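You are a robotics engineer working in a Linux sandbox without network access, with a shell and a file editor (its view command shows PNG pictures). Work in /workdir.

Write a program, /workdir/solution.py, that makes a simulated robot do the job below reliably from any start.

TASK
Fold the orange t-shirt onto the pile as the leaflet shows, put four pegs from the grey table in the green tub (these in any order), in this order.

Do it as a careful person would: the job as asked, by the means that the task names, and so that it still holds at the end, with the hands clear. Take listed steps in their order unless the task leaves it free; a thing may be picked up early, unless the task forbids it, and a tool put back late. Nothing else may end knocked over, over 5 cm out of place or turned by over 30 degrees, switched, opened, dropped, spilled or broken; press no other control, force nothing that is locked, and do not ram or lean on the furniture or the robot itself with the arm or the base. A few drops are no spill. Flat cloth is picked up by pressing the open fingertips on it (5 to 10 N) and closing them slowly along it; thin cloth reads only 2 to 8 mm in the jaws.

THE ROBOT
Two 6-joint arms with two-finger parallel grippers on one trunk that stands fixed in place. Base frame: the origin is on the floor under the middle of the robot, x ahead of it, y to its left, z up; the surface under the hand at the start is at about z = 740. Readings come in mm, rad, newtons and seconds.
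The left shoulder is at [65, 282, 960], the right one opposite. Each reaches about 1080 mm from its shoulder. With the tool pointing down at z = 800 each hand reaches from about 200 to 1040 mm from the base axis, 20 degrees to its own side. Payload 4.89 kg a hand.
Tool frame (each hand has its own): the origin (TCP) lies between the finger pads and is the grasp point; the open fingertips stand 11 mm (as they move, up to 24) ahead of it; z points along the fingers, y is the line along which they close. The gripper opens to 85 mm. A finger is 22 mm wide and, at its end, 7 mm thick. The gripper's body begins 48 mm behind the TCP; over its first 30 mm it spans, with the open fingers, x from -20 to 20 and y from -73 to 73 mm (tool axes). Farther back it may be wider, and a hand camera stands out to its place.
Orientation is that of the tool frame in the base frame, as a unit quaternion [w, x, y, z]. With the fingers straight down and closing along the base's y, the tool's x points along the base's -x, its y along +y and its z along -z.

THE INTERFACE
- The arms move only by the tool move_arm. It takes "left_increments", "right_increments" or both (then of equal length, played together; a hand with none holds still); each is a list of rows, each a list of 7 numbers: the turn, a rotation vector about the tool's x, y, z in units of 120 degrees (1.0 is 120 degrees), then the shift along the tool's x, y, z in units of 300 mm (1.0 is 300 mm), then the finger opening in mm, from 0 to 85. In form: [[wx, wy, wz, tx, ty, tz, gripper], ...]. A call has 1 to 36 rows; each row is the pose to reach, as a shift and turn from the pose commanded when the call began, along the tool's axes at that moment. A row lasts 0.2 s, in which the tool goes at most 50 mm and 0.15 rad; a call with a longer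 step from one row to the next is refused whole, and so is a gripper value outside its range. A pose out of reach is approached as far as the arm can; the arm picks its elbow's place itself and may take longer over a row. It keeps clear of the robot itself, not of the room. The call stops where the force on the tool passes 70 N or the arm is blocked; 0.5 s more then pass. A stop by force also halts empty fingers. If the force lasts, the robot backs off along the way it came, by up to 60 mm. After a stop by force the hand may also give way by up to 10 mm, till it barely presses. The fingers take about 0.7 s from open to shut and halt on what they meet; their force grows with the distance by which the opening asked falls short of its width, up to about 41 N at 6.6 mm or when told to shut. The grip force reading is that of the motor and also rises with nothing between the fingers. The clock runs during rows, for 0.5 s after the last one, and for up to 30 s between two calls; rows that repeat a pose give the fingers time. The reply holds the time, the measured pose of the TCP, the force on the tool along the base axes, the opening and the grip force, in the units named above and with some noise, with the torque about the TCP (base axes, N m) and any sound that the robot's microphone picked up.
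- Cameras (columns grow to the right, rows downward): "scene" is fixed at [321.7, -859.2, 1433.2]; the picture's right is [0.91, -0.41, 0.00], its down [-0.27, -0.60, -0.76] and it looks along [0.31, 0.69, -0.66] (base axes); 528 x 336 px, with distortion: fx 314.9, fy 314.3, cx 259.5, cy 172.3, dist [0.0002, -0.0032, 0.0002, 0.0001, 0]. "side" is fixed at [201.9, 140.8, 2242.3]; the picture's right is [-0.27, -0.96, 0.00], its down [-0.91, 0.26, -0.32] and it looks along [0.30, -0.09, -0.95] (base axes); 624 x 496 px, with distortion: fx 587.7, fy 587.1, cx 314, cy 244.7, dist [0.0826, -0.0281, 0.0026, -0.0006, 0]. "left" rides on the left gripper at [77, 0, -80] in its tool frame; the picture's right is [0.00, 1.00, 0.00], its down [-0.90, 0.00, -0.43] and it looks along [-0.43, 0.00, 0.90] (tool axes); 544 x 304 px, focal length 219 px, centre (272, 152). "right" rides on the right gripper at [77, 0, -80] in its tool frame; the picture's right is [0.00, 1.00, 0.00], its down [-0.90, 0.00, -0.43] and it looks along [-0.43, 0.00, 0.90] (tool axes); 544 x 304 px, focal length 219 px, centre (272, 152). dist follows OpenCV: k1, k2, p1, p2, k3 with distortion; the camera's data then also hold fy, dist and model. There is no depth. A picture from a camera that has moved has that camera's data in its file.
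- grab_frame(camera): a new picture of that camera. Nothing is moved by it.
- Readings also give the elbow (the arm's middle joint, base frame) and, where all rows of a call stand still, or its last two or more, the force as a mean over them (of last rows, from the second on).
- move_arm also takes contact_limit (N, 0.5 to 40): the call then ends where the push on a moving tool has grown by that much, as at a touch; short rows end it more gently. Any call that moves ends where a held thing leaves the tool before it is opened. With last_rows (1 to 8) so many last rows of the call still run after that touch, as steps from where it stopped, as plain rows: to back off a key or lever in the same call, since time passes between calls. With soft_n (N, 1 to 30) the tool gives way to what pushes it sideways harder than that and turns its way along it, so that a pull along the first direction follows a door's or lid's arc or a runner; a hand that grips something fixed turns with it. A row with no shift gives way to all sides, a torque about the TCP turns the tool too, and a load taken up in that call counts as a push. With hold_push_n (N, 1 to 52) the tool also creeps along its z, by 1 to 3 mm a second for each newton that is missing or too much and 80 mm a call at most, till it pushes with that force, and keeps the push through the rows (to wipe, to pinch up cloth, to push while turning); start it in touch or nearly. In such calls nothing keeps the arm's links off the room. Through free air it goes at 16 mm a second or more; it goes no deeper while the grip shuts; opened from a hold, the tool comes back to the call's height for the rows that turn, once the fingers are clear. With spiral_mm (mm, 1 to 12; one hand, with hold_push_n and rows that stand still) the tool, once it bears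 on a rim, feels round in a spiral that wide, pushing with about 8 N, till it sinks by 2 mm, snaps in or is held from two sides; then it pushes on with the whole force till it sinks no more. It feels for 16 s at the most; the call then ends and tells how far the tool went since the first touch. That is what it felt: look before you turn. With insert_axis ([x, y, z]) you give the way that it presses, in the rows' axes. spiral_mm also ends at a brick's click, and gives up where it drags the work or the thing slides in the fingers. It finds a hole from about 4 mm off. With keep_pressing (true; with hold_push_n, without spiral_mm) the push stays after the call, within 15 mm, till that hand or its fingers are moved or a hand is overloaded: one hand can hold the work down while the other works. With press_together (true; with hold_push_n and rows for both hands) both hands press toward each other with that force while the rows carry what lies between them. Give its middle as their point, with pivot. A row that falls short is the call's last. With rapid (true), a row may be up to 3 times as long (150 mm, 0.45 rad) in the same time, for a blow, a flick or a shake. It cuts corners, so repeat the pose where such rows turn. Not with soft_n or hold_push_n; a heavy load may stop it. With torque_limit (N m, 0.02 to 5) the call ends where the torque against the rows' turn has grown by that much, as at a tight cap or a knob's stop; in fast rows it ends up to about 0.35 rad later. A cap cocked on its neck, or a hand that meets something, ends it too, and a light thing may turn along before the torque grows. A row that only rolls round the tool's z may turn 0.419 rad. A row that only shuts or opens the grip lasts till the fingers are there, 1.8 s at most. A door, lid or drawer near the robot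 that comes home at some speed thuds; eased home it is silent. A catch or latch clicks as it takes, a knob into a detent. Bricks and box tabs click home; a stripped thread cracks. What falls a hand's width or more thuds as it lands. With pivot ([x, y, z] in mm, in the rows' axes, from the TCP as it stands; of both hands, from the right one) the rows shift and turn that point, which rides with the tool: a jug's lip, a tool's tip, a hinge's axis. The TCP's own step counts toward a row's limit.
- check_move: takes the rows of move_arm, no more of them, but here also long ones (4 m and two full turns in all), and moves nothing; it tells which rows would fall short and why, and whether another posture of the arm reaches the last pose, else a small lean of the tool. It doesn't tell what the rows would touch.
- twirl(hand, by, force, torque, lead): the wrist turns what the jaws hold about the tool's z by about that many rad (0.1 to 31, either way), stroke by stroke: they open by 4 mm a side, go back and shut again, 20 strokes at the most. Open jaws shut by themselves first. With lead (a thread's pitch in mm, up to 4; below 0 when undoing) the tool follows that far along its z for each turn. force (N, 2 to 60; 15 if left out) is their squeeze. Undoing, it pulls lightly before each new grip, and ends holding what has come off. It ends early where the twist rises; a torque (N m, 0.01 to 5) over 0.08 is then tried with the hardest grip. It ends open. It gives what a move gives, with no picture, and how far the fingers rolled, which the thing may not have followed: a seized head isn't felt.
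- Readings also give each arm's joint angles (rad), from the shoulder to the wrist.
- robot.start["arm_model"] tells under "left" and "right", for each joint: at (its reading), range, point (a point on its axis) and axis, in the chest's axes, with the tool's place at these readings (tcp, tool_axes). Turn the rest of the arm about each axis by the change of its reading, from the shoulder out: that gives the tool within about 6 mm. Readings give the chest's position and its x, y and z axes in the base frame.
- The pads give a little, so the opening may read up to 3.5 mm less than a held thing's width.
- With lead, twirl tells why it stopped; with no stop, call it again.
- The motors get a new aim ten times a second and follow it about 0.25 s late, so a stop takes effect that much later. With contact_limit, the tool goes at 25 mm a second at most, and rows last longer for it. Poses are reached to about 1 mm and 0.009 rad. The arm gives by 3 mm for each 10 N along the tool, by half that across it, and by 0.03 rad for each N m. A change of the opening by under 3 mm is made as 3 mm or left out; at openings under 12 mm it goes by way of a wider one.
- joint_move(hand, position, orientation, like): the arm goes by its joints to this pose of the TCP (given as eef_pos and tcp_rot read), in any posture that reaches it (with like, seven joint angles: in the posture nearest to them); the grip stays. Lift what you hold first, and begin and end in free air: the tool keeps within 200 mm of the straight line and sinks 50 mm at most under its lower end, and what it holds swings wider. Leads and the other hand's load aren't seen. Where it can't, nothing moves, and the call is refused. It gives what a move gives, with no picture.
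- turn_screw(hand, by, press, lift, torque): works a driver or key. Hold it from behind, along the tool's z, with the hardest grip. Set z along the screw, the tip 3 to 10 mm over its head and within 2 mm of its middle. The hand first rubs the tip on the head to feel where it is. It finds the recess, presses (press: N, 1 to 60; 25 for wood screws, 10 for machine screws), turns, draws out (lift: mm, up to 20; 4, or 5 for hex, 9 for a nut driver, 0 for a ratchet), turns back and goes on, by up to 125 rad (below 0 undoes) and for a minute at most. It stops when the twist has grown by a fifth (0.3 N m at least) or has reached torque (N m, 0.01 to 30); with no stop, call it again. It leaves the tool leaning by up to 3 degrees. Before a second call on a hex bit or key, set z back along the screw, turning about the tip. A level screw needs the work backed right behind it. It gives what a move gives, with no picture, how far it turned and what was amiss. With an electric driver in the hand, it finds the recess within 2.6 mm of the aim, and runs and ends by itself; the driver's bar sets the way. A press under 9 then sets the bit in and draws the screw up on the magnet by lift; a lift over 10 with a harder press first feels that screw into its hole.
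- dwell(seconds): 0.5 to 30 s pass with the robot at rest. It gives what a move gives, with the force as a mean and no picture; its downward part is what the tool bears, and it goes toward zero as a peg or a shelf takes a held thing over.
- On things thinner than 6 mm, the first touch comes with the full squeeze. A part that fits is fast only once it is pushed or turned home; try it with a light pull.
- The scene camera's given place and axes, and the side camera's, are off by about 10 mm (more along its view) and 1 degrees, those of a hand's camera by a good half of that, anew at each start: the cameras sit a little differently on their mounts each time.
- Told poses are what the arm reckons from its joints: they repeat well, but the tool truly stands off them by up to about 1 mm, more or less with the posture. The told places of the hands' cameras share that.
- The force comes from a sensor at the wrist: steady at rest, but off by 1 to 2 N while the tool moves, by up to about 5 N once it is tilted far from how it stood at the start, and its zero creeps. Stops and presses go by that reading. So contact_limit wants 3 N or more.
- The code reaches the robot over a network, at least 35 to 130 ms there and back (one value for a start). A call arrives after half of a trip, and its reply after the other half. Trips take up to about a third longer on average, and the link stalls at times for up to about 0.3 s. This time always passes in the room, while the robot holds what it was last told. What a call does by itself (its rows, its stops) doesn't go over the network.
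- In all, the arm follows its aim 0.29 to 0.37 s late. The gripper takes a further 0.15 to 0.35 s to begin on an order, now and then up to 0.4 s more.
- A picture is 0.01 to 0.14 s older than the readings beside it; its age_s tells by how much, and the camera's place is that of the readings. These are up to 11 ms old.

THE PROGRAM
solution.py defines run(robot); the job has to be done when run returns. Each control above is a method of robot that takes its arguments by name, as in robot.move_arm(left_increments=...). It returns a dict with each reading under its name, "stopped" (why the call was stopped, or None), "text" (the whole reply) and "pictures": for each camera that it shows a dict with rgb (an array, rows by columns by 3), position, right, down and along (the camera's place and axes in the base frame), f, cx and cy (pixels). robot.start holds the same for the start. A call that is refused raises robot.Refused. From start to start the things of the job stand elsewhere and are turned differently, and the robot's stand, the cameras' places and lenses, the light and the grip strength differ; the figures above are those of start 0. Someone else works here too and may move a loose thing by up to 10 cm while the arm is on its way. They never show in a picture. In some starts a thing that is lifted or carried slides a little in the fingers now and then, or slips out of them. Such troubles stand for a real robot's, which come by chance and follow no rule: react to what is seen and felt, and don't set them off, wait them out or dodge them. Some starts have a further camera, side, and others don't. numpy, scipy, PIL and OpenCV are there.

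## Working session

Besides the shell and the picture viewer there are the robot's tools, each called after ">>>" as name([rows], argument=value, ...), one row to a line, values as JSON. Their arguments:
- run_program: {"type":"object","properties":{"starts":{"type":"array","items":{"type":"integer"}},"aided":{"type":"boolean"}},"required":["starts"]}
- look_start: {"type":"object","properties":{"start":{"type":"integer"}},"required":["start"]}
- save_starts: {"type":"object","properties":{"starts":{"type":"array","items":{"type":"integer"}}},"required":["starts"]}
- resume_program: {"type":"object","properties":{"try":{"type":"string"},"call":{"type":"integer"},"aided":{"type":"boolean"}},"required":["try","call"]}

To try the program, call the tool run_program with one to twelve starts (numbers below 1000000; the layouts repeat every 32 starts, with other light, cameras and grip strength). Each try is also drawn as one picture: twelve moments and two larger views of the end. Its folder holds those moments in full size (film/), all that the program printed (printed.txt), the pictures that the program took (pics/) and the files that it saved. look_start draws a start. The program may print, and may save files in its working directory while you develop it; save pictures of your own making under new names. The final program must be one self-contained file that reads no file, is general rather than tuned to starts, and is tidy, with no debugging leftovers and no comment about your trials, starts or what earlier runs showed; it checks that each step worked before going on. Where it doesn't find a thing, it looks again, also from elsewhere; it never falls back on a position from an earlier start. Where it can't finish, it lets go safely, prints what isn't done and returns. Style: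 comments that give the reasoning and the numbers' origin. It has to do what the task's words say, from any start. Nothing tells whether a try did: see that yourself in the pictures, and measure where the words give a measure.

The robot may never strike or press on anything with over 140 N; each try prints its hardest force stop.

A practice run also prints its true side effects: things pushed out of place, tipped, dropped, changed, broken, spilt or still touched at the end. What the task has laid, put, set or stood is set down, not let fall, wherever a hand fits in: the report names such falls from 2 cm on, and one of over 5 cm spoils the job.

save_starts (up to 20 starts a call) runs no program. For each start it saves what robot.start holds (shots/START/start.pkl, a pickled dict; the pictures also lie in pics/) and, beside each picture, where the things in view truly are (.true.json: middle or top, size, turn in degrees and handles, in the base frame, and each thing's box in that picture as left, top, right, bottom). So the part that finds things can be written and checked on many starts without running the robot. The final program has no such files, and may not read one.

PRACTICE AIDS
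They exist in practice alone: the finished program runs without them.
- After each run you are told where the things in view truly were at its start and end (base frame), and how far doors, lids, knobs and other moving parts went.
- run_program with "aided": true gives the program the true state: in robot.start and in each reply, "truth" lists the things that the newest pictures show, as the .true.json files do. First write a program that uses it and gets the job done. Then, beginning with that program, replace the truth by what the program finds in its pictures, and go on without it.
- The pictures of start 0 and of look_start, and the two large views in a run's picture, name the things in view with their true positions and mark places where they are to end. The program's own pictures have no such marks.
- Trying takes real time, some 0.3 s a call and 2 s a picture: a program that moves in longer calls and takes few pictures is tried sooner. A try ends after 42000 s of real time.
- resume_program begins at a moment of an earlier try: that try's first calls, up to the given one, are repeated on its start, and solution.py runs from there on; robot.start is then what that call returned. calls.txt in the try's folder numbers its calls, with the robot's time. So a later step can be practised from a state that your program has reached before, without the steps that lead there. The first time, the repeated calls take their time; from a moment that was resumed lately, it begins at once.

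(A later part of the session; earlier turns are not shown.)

View /tmp/m.png

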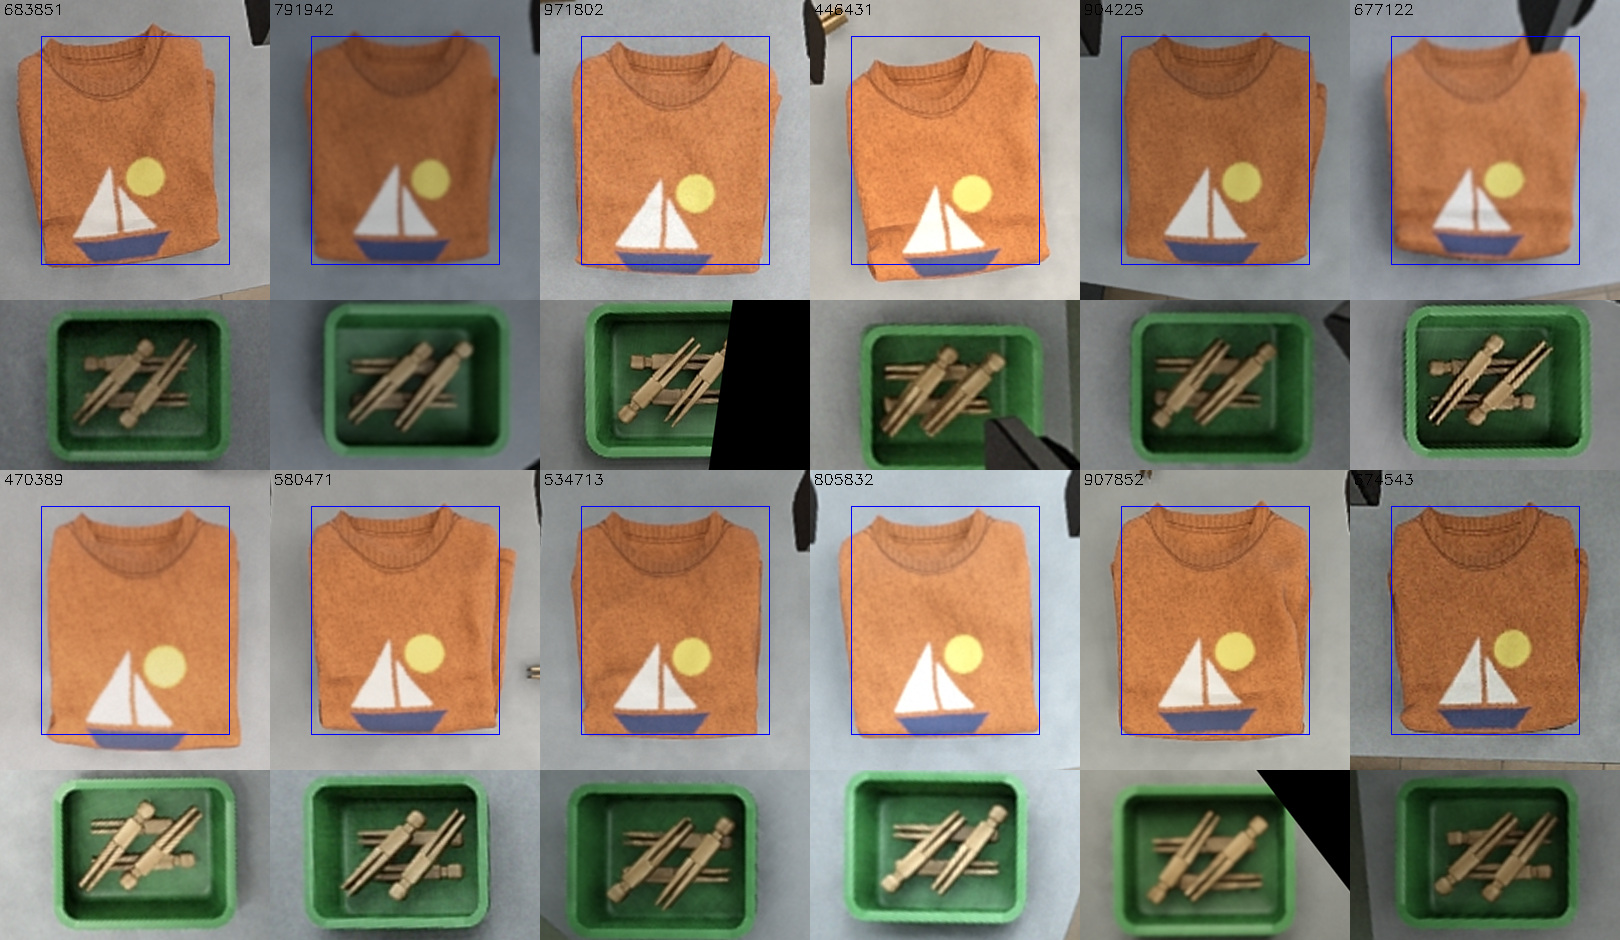

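```bash
cd /workdir; ls; ls dev; ls runs | tail -20; cmp solution.py dev/sol_038.py && echo same; wc -l src/*.py
```

```text
dev
pics
runs
shots
solution.py
src
start0
body.py
build.sh
dry.py
dryall.sh
e1.py
e2.py
e3.py
e4.py
e5.py
e6.py
e7.py
finals.py
finals2.py
flips.py
fuzz.py
kin.py
leaf.pkl
leaves.py
lib.py
lib2.py
mont.py
o_body.py
o_flip.py
o_flip2.py
o_log.py
o_probe.py
o_rel.py
o_rel2.py
o_rel3.py
o_side.py
o_stub.py
o_survey.py
o_text.py
o_var.py
relpics.py
replay.py
seecheck.py
shape.py
sol_038.py
stages.py
stages2.py
sub.py
tile.py
tops.py
truth.py
vis.py
037_start330004
037_start340022
037_start350008
037_start360025
037_start370012
037_start380029
037_start390014
037_start400011
038_start446431
038_start470389
038_start534713
038_start580471
038_start674543
038_start677122
038_start683851
038_start791942
038_start805832
038_start904225
038_start907852
038_start971802
same
  120 src/a_base.py
  228 src/b_see.py
  263 src/c_arms.py
  137 src/d_place.py
  426 src/e_shirt.py
  197 src/f_pegs.py
 1371 total
```

```bash
cd /workdir; cat src/e_shirt.py
```

```text
# --------------------------------------------------------------------------------------- shirt

# A place on the cloth's edge, and the level direction that leads off the cloth there.
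Spot = namedtuple("Spot", "point out")
# A pinch: the inner finger stands `depth` within the edge, and the outer one, set just outside,
# sweeps the edge up to it. The thicker the cloth, the more the hand leans to the outer finger,
# which has to reach the table. `least` is the width that tells cloth from empty jaws.
Pinch = namedtuple("Pinch", "depth opening lean least")
# The hanging packet is set down this far past the pile's middle, so 40 mm past its edge.
TOUCH_DOWN = 155
SHEET, LAYERS, BUNDLE = Pinch(28, 32, 3, 1.5), Pinch(28, 34, 5, 2.0), Pinch(30, 42, 12, 4.0)


def on_edge(views, point, out, span=30):
    """The spot where the shirt is seen to end along `out`, near `point`; unseen, `point` itself."""
    return Spot(point + out * np.nan_to_num(edge_offset(views, point, out, span)), out)


def corner_spots(shirt, views, length, half, z, inset):
    """Two spots on the shirt's far end, each `inset` from the side edge as it is seen there."""
    spots = {}
    for hand, side in SIDE.items():
        flank = on_edge(views, shirt.at(length - 40, side * half, z), side * shirt.v, 45)
        spots[hand] = on_edge(views, flank.point + 35 * shirt.u - inset * flank.out, shirt.u, 45)
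    return spots


def pinch_poses(spots, pinch, others):
    """The poses from which the pinches start, with the lowest corner 1 mm above the table.

    Where reach or the other arm calls for a lean, it goes mostly about the line of closing, as
    both fingers then still touch. A lean that lifts the outer finger counts most.
    """

    def leaned(x):
        poses = {}
        for (hand, (point, out)), (aside, more) in zip(spots.items(), x.reshape(-1, 2)):
            axes = turn(upright(hand, out)[:, 1], aside) @ upright(hand, out, pinch.lean + more)
            tip = level(point + out * (pinch.opening / 2 - pinch.depth), 1)
            poses[hand] = resting(tip, axes, pinch.opening)
        return poses

    def amiss(x):
        poses = leaned(x)
        shut = {hand: closing(pose, spots[hand].out, 0) for hand, pose in poses.items()}
        return np.minimum(shortfalls(poses, others), shortfalls(shut, others))

    def faults(x):
        return np.r_[x[::2] / 10, np.maximum(x[1::2] / 6, -x[1::2] / 3), amiss(x)]

    # Close to its shoulder a hand may lean either way; it is started on that which lifts its
    # camera. Of the 15 mm that `spare_reach` keeps in hand, 9 may be used up.
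    cramped = [np.hypot(*(spot.point - shoulder(hand))[:2]) < 230 for hand, spot in spots.items()]
    x = least_squares(faults, np.outer(cramped, (15.0, 0)).ravel(), max_nfev=60).x
    if amiss(x).min() < -9:
        raise Trouble("the shirt's edge is out of reach")
    return leaned(x)


def closing(pose, out, opening):
    """The pose at a smaller opening, with the inner finger where it was and the lower one too."""
    y, half = outward(pose, out), (pose.opening - opening) / 2
    return pose_at(pose.tip - half * vec(y[0], y[1], abs(y[2])), pose.axes, opening)


def backed(pose, distance):
    return pose._replace(place=pose.place - distance * pose.axes[:, 2])


def take_hold(work, spots, pinch, z=1.5, find_edge=HANDS):
    """Pinches the cloth at each hand's spot, whose edge lies z high. Gives the points held."""
    arms, spots, todo = work.arms, dict(spots), dict(spots)
    for retry in range(4):
        down = pinch_poses(todo, pinch, arms.pose)
        work.travel({hand: backed(pose, 55) for hand, pose in down.items()}, 55 if retry else 90)
        for hand, (point, out) in todo.items():
            view = arms.view(hand)
            if hand in find_edge:
                off = edge_offset([view], level(point, z), out, 25)
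                if np.isnan(off):
                    raise Trouble("the shirt's edge is not where it was")
                # After a miss the fingers take a little more, then a little less.
                todo[hand] = Spot(point + out * (off + (0, -3, 3, -6)[retry]), out)
        down = pinch_poses(todo, pinch, arms.pose)
        arms.go({hand: [backed(pose, 30), backed(pose, 8), pose] for hand, pose in down.items()},
                apart=None)
        openings = pinch.opening * np.r_[1, 1, np.linspace(1, 0, 9)[1:], 0, 0]
        arms.go({hand: [closing(pose, todo[hand].out, opening) for opening in openings]
                 for hand, pose in down.items()}, apart=None, hold_push_n=7)
        spots.update(todo)
        todo = {hand: spot for hand, spot in spots.items() if arms.width(hand) < pinch.least}
        if not todo:
            return {hand: point - out * pinch.depth for hand, (point, out) in spots.items()}
        down = pinch_poses(todo, pinch, arms.pose)
        arms.go({hand: [pose, backed(pose, 30)] for hand, pose in down.items()}, apart=None)
    raise Trouble("the cloth won't be pinched")


def outward(pose, out):
    return pose.axes[:, 1] * np.sign(pose.axes[:, 1] @ out)


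def release(work, outs, opening=36):
    """Lets the cloth go: the finger on its side stays put while the other one opens, then the
    hand rises off the edge and rights itself."""
    ways = {}
    for hand, out in outs.items():
        pose = work.arms.pose[hand]
        y = outward(pose, out)
        shift, slant = (y + 2 * UP * max(0, -y[2])) * opening / 2, np.degrees(np.arcsin(-y[2]))
        ways[hand] = [Pose(pose.place + shift * f, pose.axes, opening) for f in (0.1, 0.3, 0.6, 1)]
        for z in (8, 18, 30, 45, 60, 75, 90):
            axes = turn(np.cross(UP, out), -np.clip(slant, 0, 0.22 * z)) @ pose.axes
            ways[hand].append(pose_at(pose.tip + shift + UP * z + out * min(z, 25), axes, opening))
    try:
        work.arms.go(ways)
    except Trouble:
        # The cloth is laid by now, so a halted hand just goes straight up; the next look checks.
        work.let_go()


def plan_landing(work):
    """How far to the left to lay the turned shirt. Its sleeves come between pile and tub, and get
    up to the 40 mm of room that a hand needs."""
    front, things = work.front, work.room().data
    things = things[(things[:, 2] == TABLE) & (front.local(things)[:, 0] < SHIRT_LENGTH)]

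    def merit(b):
        return min(40, -depth_in(SHIRT, front.moved(-8, b), things).max()) - 0.05 * abs(b)

    return max(range(-100, 101, 5), key=merit)


def spread(work, spots):
    """Lifts the shirt by its hem till it hangs free, swings it toward the robot and draws it out
    again over its front, which pulls it smooth. The hem ends at the far side."""
    front, shift = work.front, plan_landing(work)
    held = take_hold(work, spots, SHEET)
    # The hands keep the turn that they pinched with, as a twisted corner lays the shirt askew.
    axes = {hand: turn(front.v, 3) @ work.arms.pose[hand].axes for hand in HANDS}

    def carry(*path, **options):
        """Each point: the hem's a and z, the hands' lean, and the share of the way across."""
        ways = {hand: [] for hand in HANDS}
        for (a, z, lean, share), hand in product(path, HANDS):
            from_neck, across, _ = work.shirt.local(held[hand])
            ends = front.local(held[hand])[1], SIDE[hand] * abs(across) + shift
            tip = front.at(a - SHIRT_LENGTH + from_neck, np.interp(share, (0, 1), ends), z)
            ways[hand].append(resting(tip, turn(front.v, lean) @ axes[hand]))
        work.arms.go(ways, **options)

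    hem = front.local(work.shirt.at(SHIRT_LENGTH, 0))[0]
    carry(((hem + 386) / 2, 200, 0, 0), (358, 370, 0, 0.5), (358, 475, 0, 1))
    # The swing is brisk, so that the sleeves fly out instead of being trodden under.
    carry((8, 475, 0, 1), (228, 230, 0, 1), speed=640, rapid=True)
    carry((228, 230, 0, 1), (390, 33, 15, 1), (430, 4, 20, 1))
    release(work, {hand: front.u for hand in HANDS})
    work.shirt = front.moved(-8, shift)


def turn_face_down(work, _):
    """Step 1, by the hem's corners."""
    hem = work.shirt.moved(SHIRT_LENGTH, 0, 180)
    spread(work, {hand: Spot(hem.at(0, side * (SHIRT_HALF - 13)), -hem.u)
                  for hand, side in SIDE.items()})


def shake_out(work, views):
    """Spreads the turned shirt again if it doesn't lie flat; tells whether it did so.

    Flat, its body is all plain orange; a pleat or the chest print take over 50 square cm of that.
    A turned-back sleeve does no harm, as it ends up inside.
    """
    shirt = work.shirt
    grid = shirt.at(np.arange(0, SHIRT_LENGTH, 10)[:, None], np.arange(-160, 161, 10), 2)
    inside = depth_in(SHIRT, shirt, grid.reshape(-1, 3)) > 10
    if np.sum(inside & (seen(views, "orange", grid).ravel() < 0.5)) < 25:
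        return False
    spread(work, corner_spots(shirt, views, SHIRT_LENGTH, SHIRT_HALF, 2, 18))
    return True


def sleeve_spot(work, views, side, hand):
    """Where to pinch a sleeve, and whether that is on its edge.

    Best is the cuff, near the sleeve's tip. Where the hand has no room there, or has to lean so
    that its outer finger is in the air, it goes down the cuff, to the upper edge, or farther in.
    """
    shirt = work.shirt
    tip, end = (shirt.at(a, side * b, 1.5) for a, b in (SLEEVE_TIP, CUFF_END))
    down, room = unit(end - tip), work.room()
    out = np.cross(UP, down) * side
    if np.isnan(edge_offset(views, tip + 30 * down, out, 30)):
        # The sleeve is turned over, so it is taken at the fold that makes its outer edge.
        tip, down, out = shirt.at(85, side * 205, 3), shirt.u, side * shirt.v
    else:
        tip = on_edge(views, tip - 30 * out, -down).point + 30 * out
    tip = on_edge(views, tip + 30 * down, out, 50).point - 30 * down
    choices = [(Spot(tip + down * along, out), True) for along in (13, 30, 50, 70)]
    choices += [(Spot(tip - out * along, -down), True) for along in (14, 25)]
    choices += [(Spot(tip + down * along - out * inset, out), False)
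                for inset, along in product((20, 40, 60), (13, 30, 50))]
    for spot, at_edge in choices:
        pose = pinch_poses({hand: spot}, SHEET, {})[hand]
        if clearance(room, hand, pose) > 2 and outward(pose, spot.out)[2] < 0.04:
            return spot, at_edge
    raise Trouble("a hand can't get at the sleeve")


def flap_way(shirt, side, hand, held, out, rise, lean):
    """The arc on which a held point goes over the fold line, and `out` as it ends up.

    The arc's height is `rise` times its radius. The hand turns with the edge and comes to lean by
    `lean`. It ends 17 mm up, as a fingertip that touched the body would push that into pleats.
    """
    a, b, _ = shirt.local(held)
    # The fold's bend takes up 2 mm of the width.
    line = PILE_HALF + 2
    radius, swing = side * b - line, 2 * side * np.degrees(np.arcsin(out @ shirt.u))
    laid = out - 2 * shirt.v * (out @ shirt.v)
    way = []
    for f in np.linspace(0, 1, 11)[1:]:
        tip = shirt.at(a, side * (line + radius * np.cos(np.pi * f)),
                       2 + rise * radius * np.sin(np.pi * f) + 15 * f)
        axes = turn(np.cross(UP, laid), lean * f) @ turn(UP, swing * f) @ upright(hand, out)
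        way.append(pose_at(tip, axes))
    return way, laid


def fold_side(work, views, side):
    """Steps 2 and 3: the hand of that side takes the flank near the hem, the other the sleeve."""
    shirt = work.shirt
    far, near = HANDS[::side]
    flank = on_edge(views, shirt.at(SHIRT_LENGTH - 28, side * SHIRT_HALF, 1.5), side * shirt.v)
    sleeve, at_edge = sleeve_spot(work, views, side, near)
    spots = {near: sleeve, far: flank}
    held = take_hold(work, spots, SHEET, find_edge=HANDS if at_edge else [far])
    # The sleeve's wide arc is flat, lest it lift the shirt. The flank's short flap is stood up.
    arcs = {near: flap_way(shirt, side, near, held[near], sleeve.out, 0.78, 40),
            far: flap_way(shirt, side, far, held[far], flank.out, 1.15, 15)}
    # The light body is easily dragged into pleats, so the cloth gets pauses to settle in.
    for stage in (slice(0, 3), slice(3, 5), slice(5, 7), slice(7, 10)):
        work.arms.go({hand: way[stage] for hand, (way, _) in arcs.items()}, speed=200)
    release(work, {hand: laid for hand, (_, laid) in arcs.items()})


def fold_hem(work, views):
    """Step 4, first half: the hem goes up to the collar."""
    shirt = work.shirt
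    held = take_hold(work, corner_spots(shirt, views, SHIRT_LENGTH, PILE_HALF, 4, 25), LAYERS, 4)
    aside, ways = shirt.local(sum(held.values()) / 2)[1], {hand: [] for hand in HANDS}
    for f, hand in product(np.linspace(0, 1, 13)[1:], HANDS):
        # The bend takes up cloth: the fold's outside comes 7 mm short of the arc's middle.
        a, b, _ = shirt.local(held[hand])
        middle = PILE_LENGTH + COLLAR_TIP + 7 + 3
        tip = shirt.at(middle + (a - middle) * np.cos(np.pi * f), b - aside * f,
                       2 + 0.7 * (a - middle) * np.sin(np.pi * f) + 14 * f)
        ways[hand].append(pose_at(tip, upright(hand, shirt.u, -35 * f)))
    work.arms.go(ways, speed=220)
    release(work, {hand: -shirt.u for hand in HANDS})


def see_pile(work):
    for place in ((-70, 0, 340, 0), (-110, -60, 480, 0)):
        views = work.look(work.pile, place, hands=[nearer_hand(work.pile)])
        pile, share = find_outline(views, "blue", PILE, PILE_TOP - 8)
        if share > 0.7:
            work.pile = pile
            return
    raise Trouble("the pile is not to be seen")


def slide_pile(work, a, b):
    """Slides the whole pile along (a) or across (b). Two open fingertips push its lowest shirt,
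    which keeps it straight; the hand leans by 25 degrees to keep off the upper ones."""
    pile, hand, distance = work.pile, nearer_hand(work.pile), np.hypot(a, b)
    way = unit(a * pile.u + b * pile.v)
    edge = pile.origin - way * ((PILE_LENGTH / 2 if a else PILE_HALF) + 10)
    axes = turn(np.cross(way, UP), 25) @ upright(hand, np.cross(UP, way))

    def behind(pushed, z=8):
        return pose_at(level(edge + way * pushed, z), axes, 85)

    work.stand_by(*(other for other in HANDS if other != hand))
    work.travel({hand: behind(-35)})
    work.arms.go({hand: [behind(distance)]}, speed=60)
    work.arms.go({hand: [behind(distance - 25), behind(distance - 50, 110)]})
    work.pile = pile.moved(a, b)


def over(hand, frame, a, b, z, lean=0):
    return pose_at(frame.at(a, b, z), upright(hand, frame.u, lean))


def push_into_reach(work):
    """The shortest push (a, b) of the pile, over free table, after which both hands get past its
    far edge and onto its near one without leaning too much to hold the packet."""
    pile, work.pile = work.pile, None
    things, work.pile = work.room(block(PACKET, work.shirt, 0)).data, pile
    things = things[things[:, 2] == TABLE]

    def reached(frame):
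        ends = (eased({hand: over(hand, frame, a, 70 * side, PILE_TOP + z)
                       for hand, side in SIDE.items()}, {})
                for a, z in ((TOUCH_DOWN, 220), (-95, 48)))
        return all(shortfalls(poses, {}).min() > -2 and max(map(tilt, poses.values())) < 55
                   for poses in ends)

    if reached(pile):
        return vec(0, 0)
    for distance, way in product(range(10, 201, 10), (vec(-1, 0), vec(0, 1), vec(0, -1))):
        # 10 mm more make sure; 50 mm beyond that are for the hand that pushes it back.
        swept = (pile.moved(*way * d) for d in np.linspace(0, distance + 60, 4))
        if reached(pile.moved(*way * distance)) and all(
                depth_in(PILE, frame, things).max() < -10 for frame in swept):
            return way * (distance + 10)
    raise Trouble("the pile is out of reach")


def lay_on_pile(work, views):
    """Steps 4 and 5. Lifted by its fold the packet hangs collar down, its front away from the
    robot. The collar is set down past the pile's far edge and drawn on, and the fold is laid
    toward the robot: that turns the packet over and leaves it taut."""
    shirt, pile, length = work.shirt, work.pile, PILE_LENGTH + COLLAR_TIP
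    held = take_hold(work, corner_spots(shirt, views, length, PILE_HALF, 8, 25), BUNDLE, 8)
    lifts, lays = {}, {}
    for hand in HANDS:
        a, b, _ = shirt.local(held[hand])
        lifts[hand] = [over(hand, shirt, along, b, z, lean) for along, z, lean in
                       ((170, 40, 12), (130, 130, 8), (60, 200, 0), (50, 280, 0))]
        # The packet's middle is to come over the pile's middle; 4 mm more draw it taut.
        end = (length + COLLAR_TIP) / 2 - a - 4
        lays[hand] = [over(hand, pile, along, b, PILE_TOP + z) for along, z in
                      ((TOUCH_DOWN, 238), (TOUCH_DOWN, 180), (60, 125), (end + 48, 55), (end, 24))]
    # The last 10 mm go straight down: fingertips that press while they slide catch in the cloth.
    for hand, pose in eased({hand: way[-1] for hand, way in lays.items()}, {}).items():
        lays[hand][-1:] = [resting(pose.tip - UP * down, pose.axes) for down in (0, 10)]
    work.arms.go(lifts, speed=200)
    work.arms.go(lays, speed=200)


def leave_packet(work):
    """Lets the thick fold go with both hands at once.

    The squeezed layers may cling to a fingertip. They come off as both fingers back away from
    them, and else as the fingers shut in the air, 15 mm above the packet.
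    """
    start = dict(work.arms.pose)

    def follow(path):
        """Each point: the shift along the pile, the rise, and the opening."""
        work.arms.go({hand: [resting(pose.tip + work.pile.u * along + UP * (z - pose.droop),
                                     pose.axes, opening) for along, z, opening in path]
                      for hand, pose in start.items()})

    follow([(0, 0, opening) for opening in (4, 10, 18, 30, 30)]
           + [(0, z, 30) for z in (8, 18, 34)] + [(0, 34, 0)] * 4)
    # The hands leave forward, since close to the robot one arm's shoulder is in the other's way.
    follow([(0, 48, 30), (30, 78, 30), (110, 100, 30)])
    work.pile_top = PILE_TOP + 35


def misfit_on_pile(work):
    """How far the shirt's near, far, right and left edges stand out over the pile's."""
    work.stand_by(*HANDS)
    views = work.look(work.pile, (-70, 0, 400, 0), hands=[nearer_hand(work.pile)])
    found = [work.pile.local(patch) for patch in patches(views, "orange", PILE_TOP + 12, 1.5)]
    found = [points for points in found if np.abs(points.mean(0)[:2]).max() < PILE_HALF]
    if not found:
        raise Trouble("the shirt does not lie on the pile")
    a, b, _ = found[0].T
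    return vec(-a.min(), a.max(), -b.min(), b.max()) - np.repeat([PILE_LENGTH / 2, PILE_HALF], 2)


def attempt(work, step, *shape):
    """Does a step, provided that the shirt shows the shape that it starts from. After a miss or a
    slip the hands let go, and it begins anew on the same terms."""
    for _ in range(2):
        views = work.see_shirt(*shape)
        try:
            return step(work, views)
        except Trouble as trouble:
            print(f"Looking again, because {trouble}.")
            work.let_go()
    return step(work, work.see_shirt(*shape))


def fold_shirt(work):
    """The leaflet's steps up to the packet, which then lies face down."""
    attempt(work, turn_face_down, SHIRT, 1.5)
    for _ in range(2):
        if not attempt(work, shake_out, SHIRT, 1.5, 0.3):
            break
    attempt(work, partial(fold_side, side=1), SHIRT, 1.5)
    attempt(work, partial(fold_side, side=-1), outline_of(OPEN_SIDE, FOLDED_SIDE), 4, 0.45)
    attempt(work, fold_hem, STRIP, 4)


def pile_shirt(work):
    """It takes both hands to lay the packet without a pleat, so a far pile is fetched nearer for
    the while. The shirt can't be dragged into place instead: the one under it would go along."""
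    see_pile(work)
    home = work.pile
    for _ in range(3):
        push = push_into_reach(work)
        if push.any():
            work.undone.add(PILE_ASTRAY)
            slide_pile(work, *push)
            see_pile(work)
    attempt(work, lay_on_pile, PACKET, 10)
    leave_packet(work)
    misfit = misfit_on_pile(work)
    print("The shirt's edges (near, far, right, left) are off the pile's by", misfit.round(), "mm.")
    if np.abs(misfit).max() <= 25:
        work.undone.remove(SHIRT_UNDONE)
    for _ in range(4):
        off = work.pile.local(home.origin)[:2]
        if np.abs(off).max() < 15:
            work.undone.discard(PILE_ASTRAY)
            break
        # The pile is hidden now, so the shirt on it tells how far it has come.
        slide_pile(work, *off * (np.abs(off) == np.abs(off).max()))
        near, far, right, left = misfit_on_pile(work) - misfit
        work.pile = work.pile.moved((far - near) / 2, (left - right) / 2)
```

```bash
cd /workdir; cat src/a_base.py src/b_see.py
```

```text
"""Fold the orange t-shirt onto the pile as the leaflet shows, then put the pegs in the tub.

Lengths are in mm and angles in degrees. Every place is measured in pictures just before it is
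used; the constants are sizes of the robot and of the things, not places.
"""
from collections import namedtuple
from copy import copy
from functools import partial
from itertools import product

import cv2
import numpy as np
from scipy.optimize import least_squares
from scipy.spatial import cKDTree
from scipy.spatial.distance import cdist
from scipy.spatial.transform import Rotation

HANDS = ("left", "right")
SIDE = {"left": 1, "right": -1}
TABLE = 740.0
UP = np.array([0.0, 0.0, 1.0])


class Trouble(Exception):
    """A step did not work out."""


# ------------------------------------------------------------------------------------ geometry

def vec(*values):
    return np.array(values, float)


def unit(v):
    return v / np.linalg.norm(v)


def turn(axis, degrees):
    return Rotation.from_rotvec(unit(axis) * np.radians(degrees)).as_matrix()


def heading(v):
    return np.degrees(np.arctan2(v[1], v[0]))


def level(point, z):
    """The point moved up or down to z above the table."""
    return vec(point[0], point[1], TABLE + z)


class Frame:
    """A place on the table with a direction: a runs along u, b to the left, z up from the top."""

    def __init__(self, origin, yaw):
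        self.origin, self.yaw = level(origin, 0), yaw
        self.axes = turn(UP, yaw)
        self.u, self.v = self.axes[:, 0], self.axes[:, 1]

    def at(self, a, b, z=0.0):
        return self.origin + np.stack(np.broadcast_arrays(a, b, z), -1) @ self.axes.T

    def local(self, points):
        return (points - self.origin) @ self.axes

    def moved(self, a=0.0, b=0.0, yaw=0.0):
        return Frame(self.at(a, b), (self.yaw + yaw + 180) % 360 - 180)


def outline_of(right, left=None):
    """A counter-clockwise outline from its halves, each listed as (a, |b|) with rising a."""
    return np.array([(a, -b) for a, b in right] + (left or right)[::-1], float)


def rim_points(outline, step):
    """Points about `step` apart along an outline, and the outward normals there."""
    points, normals = [], []
    for p, q in zip(outline, np.roll(outline, -1, axis=0)):
        count = int(round(np.linalg.norm(q - p) / step))
        for k in range(count):
            points.append(p + (q - p) * (k + 0.5) / count)
            normals.append(unit(q - p)[::-1] * (1, -1))
    return np.array(points), np.array(normals)


def depth_in(outline, frame, points):
    """How far each point lies within the outline placed at `frame` (below 0: outside)."""
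    shape = outline.astype("f")
    return np.array([cv2.pointPolygonTest(shape, (float(a), float(b)), True)
                     for a, b, _ in frame.local(points)])


def block(outline, frame, height):
    """Points on the sides and the top of an upright thing with this outline."""
    rim = rim_points(outline, 8)[0]
    return np.vstack([frame.at(*rim.T, z) for z in np.linspace(0, height, int(height / 8) + 1)]
                     + [frame.at(*rim.T * share, height) for share in (0.25, 0.5, 0.75)])


# -------------------------------------------------------------------------------------- things
# Sizes as measured in pictures from above. The shirt's a runs from the back of the neck to the
# hem. After the collar come shoulder, upper sleeve, its tip, end of the cuff, armpit and hem.

SHIRT_LENGTH, SHIRT_HALF, COLLAR_TIP = 433, 166, -15
PILE_LENGTH, PILE_HALF, PILE_TOP = 229, 94.5, 42
COLLAR = [(0, 0), (-3, 30), (COLLAR_TIP, 53), (-3, 66)]
SLEEVE_TIP, CUFF_END = (92, 260), (187, 204)
OPEN_SIDE = COLLAR + [(24, 135), (51, 190), SLEEVE_TIP, CUFF_END, (171, SHIRT_HALF),
                      (SHIRT_LENGTH, SHIRT_HALF)]
FOLDED_SIDE = COLLAR + [(8, PILE_HALF), (SHIRT_LENGTH, PILE_HALF)]
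SHIRT, STRIP = outline_of(OPEN_SIDE), outline_of(FOLDED_SIDE)
PACKET = outline_of(FOLDED_SIDE[:-1] + [(PILE_LENGTH + COLLAR_TIP, PILE_HALF)])
# The others lie about their middles. The pile's a runs toward its collar, and its outline is
# that of the top shirt's rounded rim, 8 mm under the top.
PILE = outline_of([(-109, 0), (-108, 40), (-104, 76), (-90, 85), (-20, 88), (86, 88), (97, 64),
                   (106, 50), (97.5, 28), (95, 0)])
TUB, TUB_TOP = outline_of([(-85.5, 56), (-71, 70.5), (71, 70.5), (85.5, 56)]), 55
PEG, PEG_TOP = outline_of([(-53.5, 8), (53.5, 8)]), 16
# The leaflet's face leans back by 27 degrees; a row of orange drawings runs across it.
LEAFLET_HALF, LEAFLET_TOP, LEAFLET_DEPTH, LEAFLET_SLOPE, DRAWINGS = 210, 265, 193, 0.51, 165
STAND = outline_of([(0, LEAFLET_HALF), (LEAFLET_DEPTH, LEAFLET_HALF)])


# -------------------------------------------------------------------------------------- seeing

CAMERA = vec(77, 0, -80)
CAMERA_AXES = np.array([[0, 1, 0], [-0.903, 0, -0.43], [-0.43, 0, 0.903]]).T


def fingertip(opening):
    """How far the fingertips stand ahead of the TCP: 11 mm open, 24 mm shut, on an arc."""
    return np.sqrt(57.15 ** 2 - (opening / 2 - 5.5) ** 2) - 32.55


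class View:
    """One picture. A hand's camera comes with that hand's opening, as the fingers hide a part."""

    def __init__(self, picture, opening=None, mount=np.zeros(6)):
        self.picture, self.opening = picture, opening
        self.remount(mount)
        rgb = cv2.GaussianBlur(np.asarray(picture["rgb"], np.float32), (0, 0), 0.6) + 6
        # The grey table tells the camera's colour cast. It is the cooler half of all that is
        # greyish, since floor and screen are warmer.
        tint = rgb / rgb.mean(2, keepdims=True)
        grey = (np.abs(tint - 1).max(2) < 0.13) & (rgb.mean(2) > 70)
        table = vec(140, 140, 140)
        if grey.mean() > 0.03:
            table = np.median(rgb[grey & (tint[..., 2] >= np.median(tint[grey, 2]))], 0)
        rgb *= (table.mean() / table).astype("f")
        r, g, b = np.moveaxis(rgb / (rgb.mean(2, keepdims=True) + 10), 2, 0)
        # Each score is about 1 on its thing and about 0 on the table.
        self.score = {"orange": (r - g) / 0.47,
                      "blue": np.minimum(b - g, g - r) / 0.24,
                      "green": np.minimum(g - r, g - b) / 0.42,
                      "wood": np.minimum((r - b) / 0.40, (g - b) / 0.22),
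                      "dark": 1 - rgb.max(2) / np.float32(table.mean())}

    def remount(self, mount):
        """Corrects the told camera place by a turn vector (rad) and a shift in its own axes."""
        told = np.array([self.picture[k] for k in ("right", "down", "along")], float).T
        self.axes = told @ Rotation.from_rotvec(mount[:3]).as_matrix()
        self.place = vec(*self.picture["position"]) + told @ mount[3:]
        self.tool_axes = told @ CAMERA_AXES.T
        self.tcp = vec(*self.picture["position"]) - self.tool_axes @ CAMERA

    def pixels(self, points):
        p = self.picture
        x, y, z = np.moveaxis((points - self.place) @ self.axes, -1, 0)
        x, y = np.where(z > 1, (x, y) / np.maximum(z, 1), 9.0).clip(-2, 2)
        if p.get("dist") is not None:
            k1, k2, p1, p2, k3 = p["dist"]
            r = x * x + y * y
            x, y = (x * k + 2 * p1 * x * y + p2 * (r + 2 * x * x),
                    y * k + 2 * p2 * x * y + p1 * (r + 2 * y * y))
        return p["f"] * x + p["cx"] - 0.5, (p.get("fy") or p["f"]) * y + p["cy"] - 0.5

    def sample(self, colour, points):
        """The colour's score at points (rows, columns, 3); NaN where the camera can't see."""
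        u, v = self.pixels(points)
        value = cv2.remap(self.score[colour], u.astype("f"), v.astype("f"), cv2.INTER_LINEAR,
                          borderMode=cv2.BORDER_CONSTANT, borderValue=np.nan)
        if self.opening is not None:
            # Where the line of sight passes the level of the fingertips, the fingers (22 mm wide)
            # and their links hide what lies outside the opening; 7 mm are allowed for the mount.
            eye = (self.place - self.tcp) @ self.tool_axes
            ray = (points - self.place) @ self.tool_axes
            hit = eye + ray * ((fingertip(self.opening) - eye[2]) / np.maximum(ray[..., 2:], 1))
            value[(hit[..., 0] < 11 + 7) & (np.abs(hit[..., 1]) > self.opening / 2 - 7)] = np.nan
        return value


def seen(views, colour, points):
    """The least score among the views: what stands high is cut down to its footprint."""
    return np.fmin.reduce([view.sample(colour, points) for view in views])


def edges(views, colour, points, normals, span):
    """How far along each normal (within `span`) the colour ends; NaN where that isn't seen."""
    steps = np.arange(-span, span + 1.0)
    value = seen(views, colour, points[:, None] + normals[:, None] * steps[:, None])
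    found = np.full(len(points), np.nan)
    for i, row in enumerate(value):
        ends = np.flatnonzero((row[:-1] >= 0.5) & (row[1:] < 0.5))
        if len(ends):
            k = ends[-1]
            found[i] = steps[k] + (row[k] - 0.5) / (row[k] - row[k + 1])
    return found


def edge_offset(views, point, out, span):
    """How far along `out` the shirt's edge is from `point`, over a finger's width; else NaN."""
    points = point + np.cross(UP, out) * np.linspace(-10, 10, 9)[:, None]
    off = edges(views, "orange", points, np.tile(out, (9, 1)), span)
    return np.nanmedian(off) if np.isfinite(off).sum() >= 3 else np.nan


def patches(views, colour, z, step, least=0.5):
    """The patches of a colour at height z over all that the arms reach, largest first, each as
    the list of its grid points. Specks under 3 square cm are left out."""
    def spread(x, y, step):
        return Frame((0, 0), 0).at(np.arange(*x, step)[:, None], np.arange(*y, step), z)

    coarse = spread((150, 1250), (-1000, 1000), 5)
    coarse = coarse[seen(views, colour, coarse) > least]
    if not len(coarse):
        return []
    grid = spread(*np.c_[coarse.min(0) - 15, coarse.max(0) + 15][:2], step)
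    mask = (seen(views, colour, grid) > least).astype(np.uint8)
    found = []
    for contour in cv2.findContours(mask, cv2.RETR_EXTERNAL, cv2.CHAIN_APPROX_SIMPLE)[0]:
        if cv2.contourArea(contour) * step ** 2 > 300:
            found.append(grid[cv2.drawContours(mask * 0, [contour], -1, 1, -1) > 0])
    return sorted(found, key=len, reverse=True)


def outline_offsets(views, colour, outline, frame, z, span):
    """Rim points of the outline at `frame`, their normals, and how far off the seen edge is."""
    rim, normal = rim_points(outline, 12)
    points, normals = frame.at(*rim.T, z), normal @ frame.axes[:, :2].T
    return points, normals, edges(views, colour, points, normals, span)


def fit_outline(views, colour, outline, frame, z):
    """Moves `frame` onto the seen edges. Also gives the share of the rim that fits to 8 mm."""
    for span in (40, 20, 12):
        points, normals, off = outline_offsets(views, colour, outline, frame, z, span)
        ok = np.isfinite(off)
        if ok.sum() < 12:
            return frame, 0.0
        lever = np.cross(points - frame.origin, normals)[:, 2] * np.pi / 180
        effect = np.c_[normals @ frame.u, normals @ frame.v, lever][ok]
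        fit = least_squares(lambda x: effect @ x - off[ok], np.zeros(3), loss="soft_l1", f_scale=2)
        frame = frame.moved(*fit.x)
    return frame, np.sum(np.abs(fit.fun) < 8) / len(off)


def find_outline(views, colour, outline, z, yaws=range(-180, 180, 45)):
    """Looks for a known outline, turned every way, on the patches of about its size. Gives the
    frame that fits best and the share of the rim that fits."""
    moments = cv2.moments(outline.astype("f"))
    area, middle = moments["m00"], moments["m10"] / moments["m00"]
    found = [patch for patch in patches(views, colour, z, 3) if 0.4 < len(patch) * 9 / area < 2]
    best, least = (None, 0.0), np.inf
    for patch, yaw in product(found, yaws):
        start = Frame(patch.mean(0), yaw).moved(-middle)
        frame, share = fit_outline(views, colour, outline, start, z)
        off = outline_offsets(views, colour, outline, frame, z, 12)[2]
        misfit = np.nan_to_num(np.abs(off), nan=12).mean()
        if misfit < least:
            best, least = (frame, share), misfit
    return best


def find_pegs(view):
    """Frames of the wooden sticks of a peg's size that show whole in this view. In bright light
    wood looks pale, so a lower score is tried as well."""
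    pegs = []
    for least in (0.5, 0.3):
        for patch in patches([view], "wood", PEG_TOP / 2, 1.5, least):
            spread = np.linalg.eigh(np.cov(patch.T))[1]
            frame = Frame(patch.mean(0), heading(spread[:, -1]))
            along = frame.local(patch)[:, 0]
            length, frame = np.ptp(along), frame.moved((along.max() + along.min()) / 2)
            # Seen from aslant, a peg's height adds to its length.
            ray = view.place - frame.origin
            longest = 122 + PEG_TOP * np.hypot(*ray[:2]) / ray[2]
            if not (92 < length < longest and 7 < len(patch) * 1.5 ** 2 / length < 28):
                continue
            # The shirt is redder than wood, and streaks of floor have no bare table beside them.
            wood, orange = (view.sample(hue, patch[None]).mean() for hue in ("wood", "orange"))
            beside = frame.at(np.arange(-40, 41, 5), vec(-20, 20)[:, None])
            bare = (view.sample("wood", beside) < wood - 0.35) & (view.sample("dark", beside) < 0.6)
            known = any(np.linalg.norm(frame.origin - peg.origin) < 18 for peg in pegs)
            if orange < 0.6 * wood and bare.mean() > 0.65 and not known:
                pegs.append(frame)
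    return pegs


def find_leaflet(views, behind):
    """Frame at the middle of the leaflet's foot, from its five drawings beyond `behind`. Any two
    orange patches are tried as the ends of their row, which are 330 mm apart."""
    middles = []
    for view in map(copy, views):
        # What shows beside the fingers counts too, as no edge is measured here.
        view.opening = None
        middles += [patch.mean(0) for patch in patches([view], "orange", DRAWINGS, 2)
                    if behind.local(patch)[:, 0].min() > 0]

    def misfit(ends):
        row = np.linspace(*ends, 5)
        return cdist(row, middles).min(1).sum() + abs(np.linalg.norm(row[0] - row[4]) - 330)

    rows = [(p, q) for p, q in product(middles, middles) if (p - q) @ behind.v > 250]
    if not rows or min(map(misfit, rows)) > 60:
        return None
    left, right = min(rows, key=misfit)
    frame = Frame((left + right) / 2, heading(left - right) - 90)
    return frame.moved(-DRAWINGS * LEAFLET_SLOPE - 18)


def calibrate(shots, frame):
    """Finds how each hand's camera sits on its mount, from (hand, view) pairs of the spread shirt.

    The told places are off by some 5 mm and half a degree, too much for pinching an edge. The
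    outline must come to lie at one place in all views, whose heights and turns differ.
    """
    x = np.zeros(15)
    for span in (30, 12, 8):
        rays = []
        for hand, view in shots:
            points, normals, off = outline_offsets([view], "orange", SHIRT, frame, 1.5, span)
            ok = np.isfinite(off)
            sight = (points[ok] + normals[ok] * off[ok, None] - view.place) @ view.axes
            rays.append((hand, view, sight, frame.local(points[ok]), normals[ok] @ frame.axes))

        def misses(x):
            moved, out = frame.moved(*x[:3]), [x[3:] / np.tile(np.repeat([0.01, 5], 3), 2)]
            for hand, view, sight, rim, normal in rays:
                view.remount(x[3:9] if hand == "left" else x[9:])
                ray = sight @ view.axes.T
                hit = view.place + ray * (TABLE + 1.5 - view.place[2]) / ray[:, 2:]
                out.append(np.sum((moved.local(hit) - rim) * normal, 1) / 1.5)
            return np.concatenate(out)

        x = least_squares(misses, x, loss="soft_l1", x_scale="jac").x
        misses(x)
        frame, x[:3] = frame.moved(*x[:3]), 0
    return frame, {"left": x[3:9], "right": x[9:]}
```

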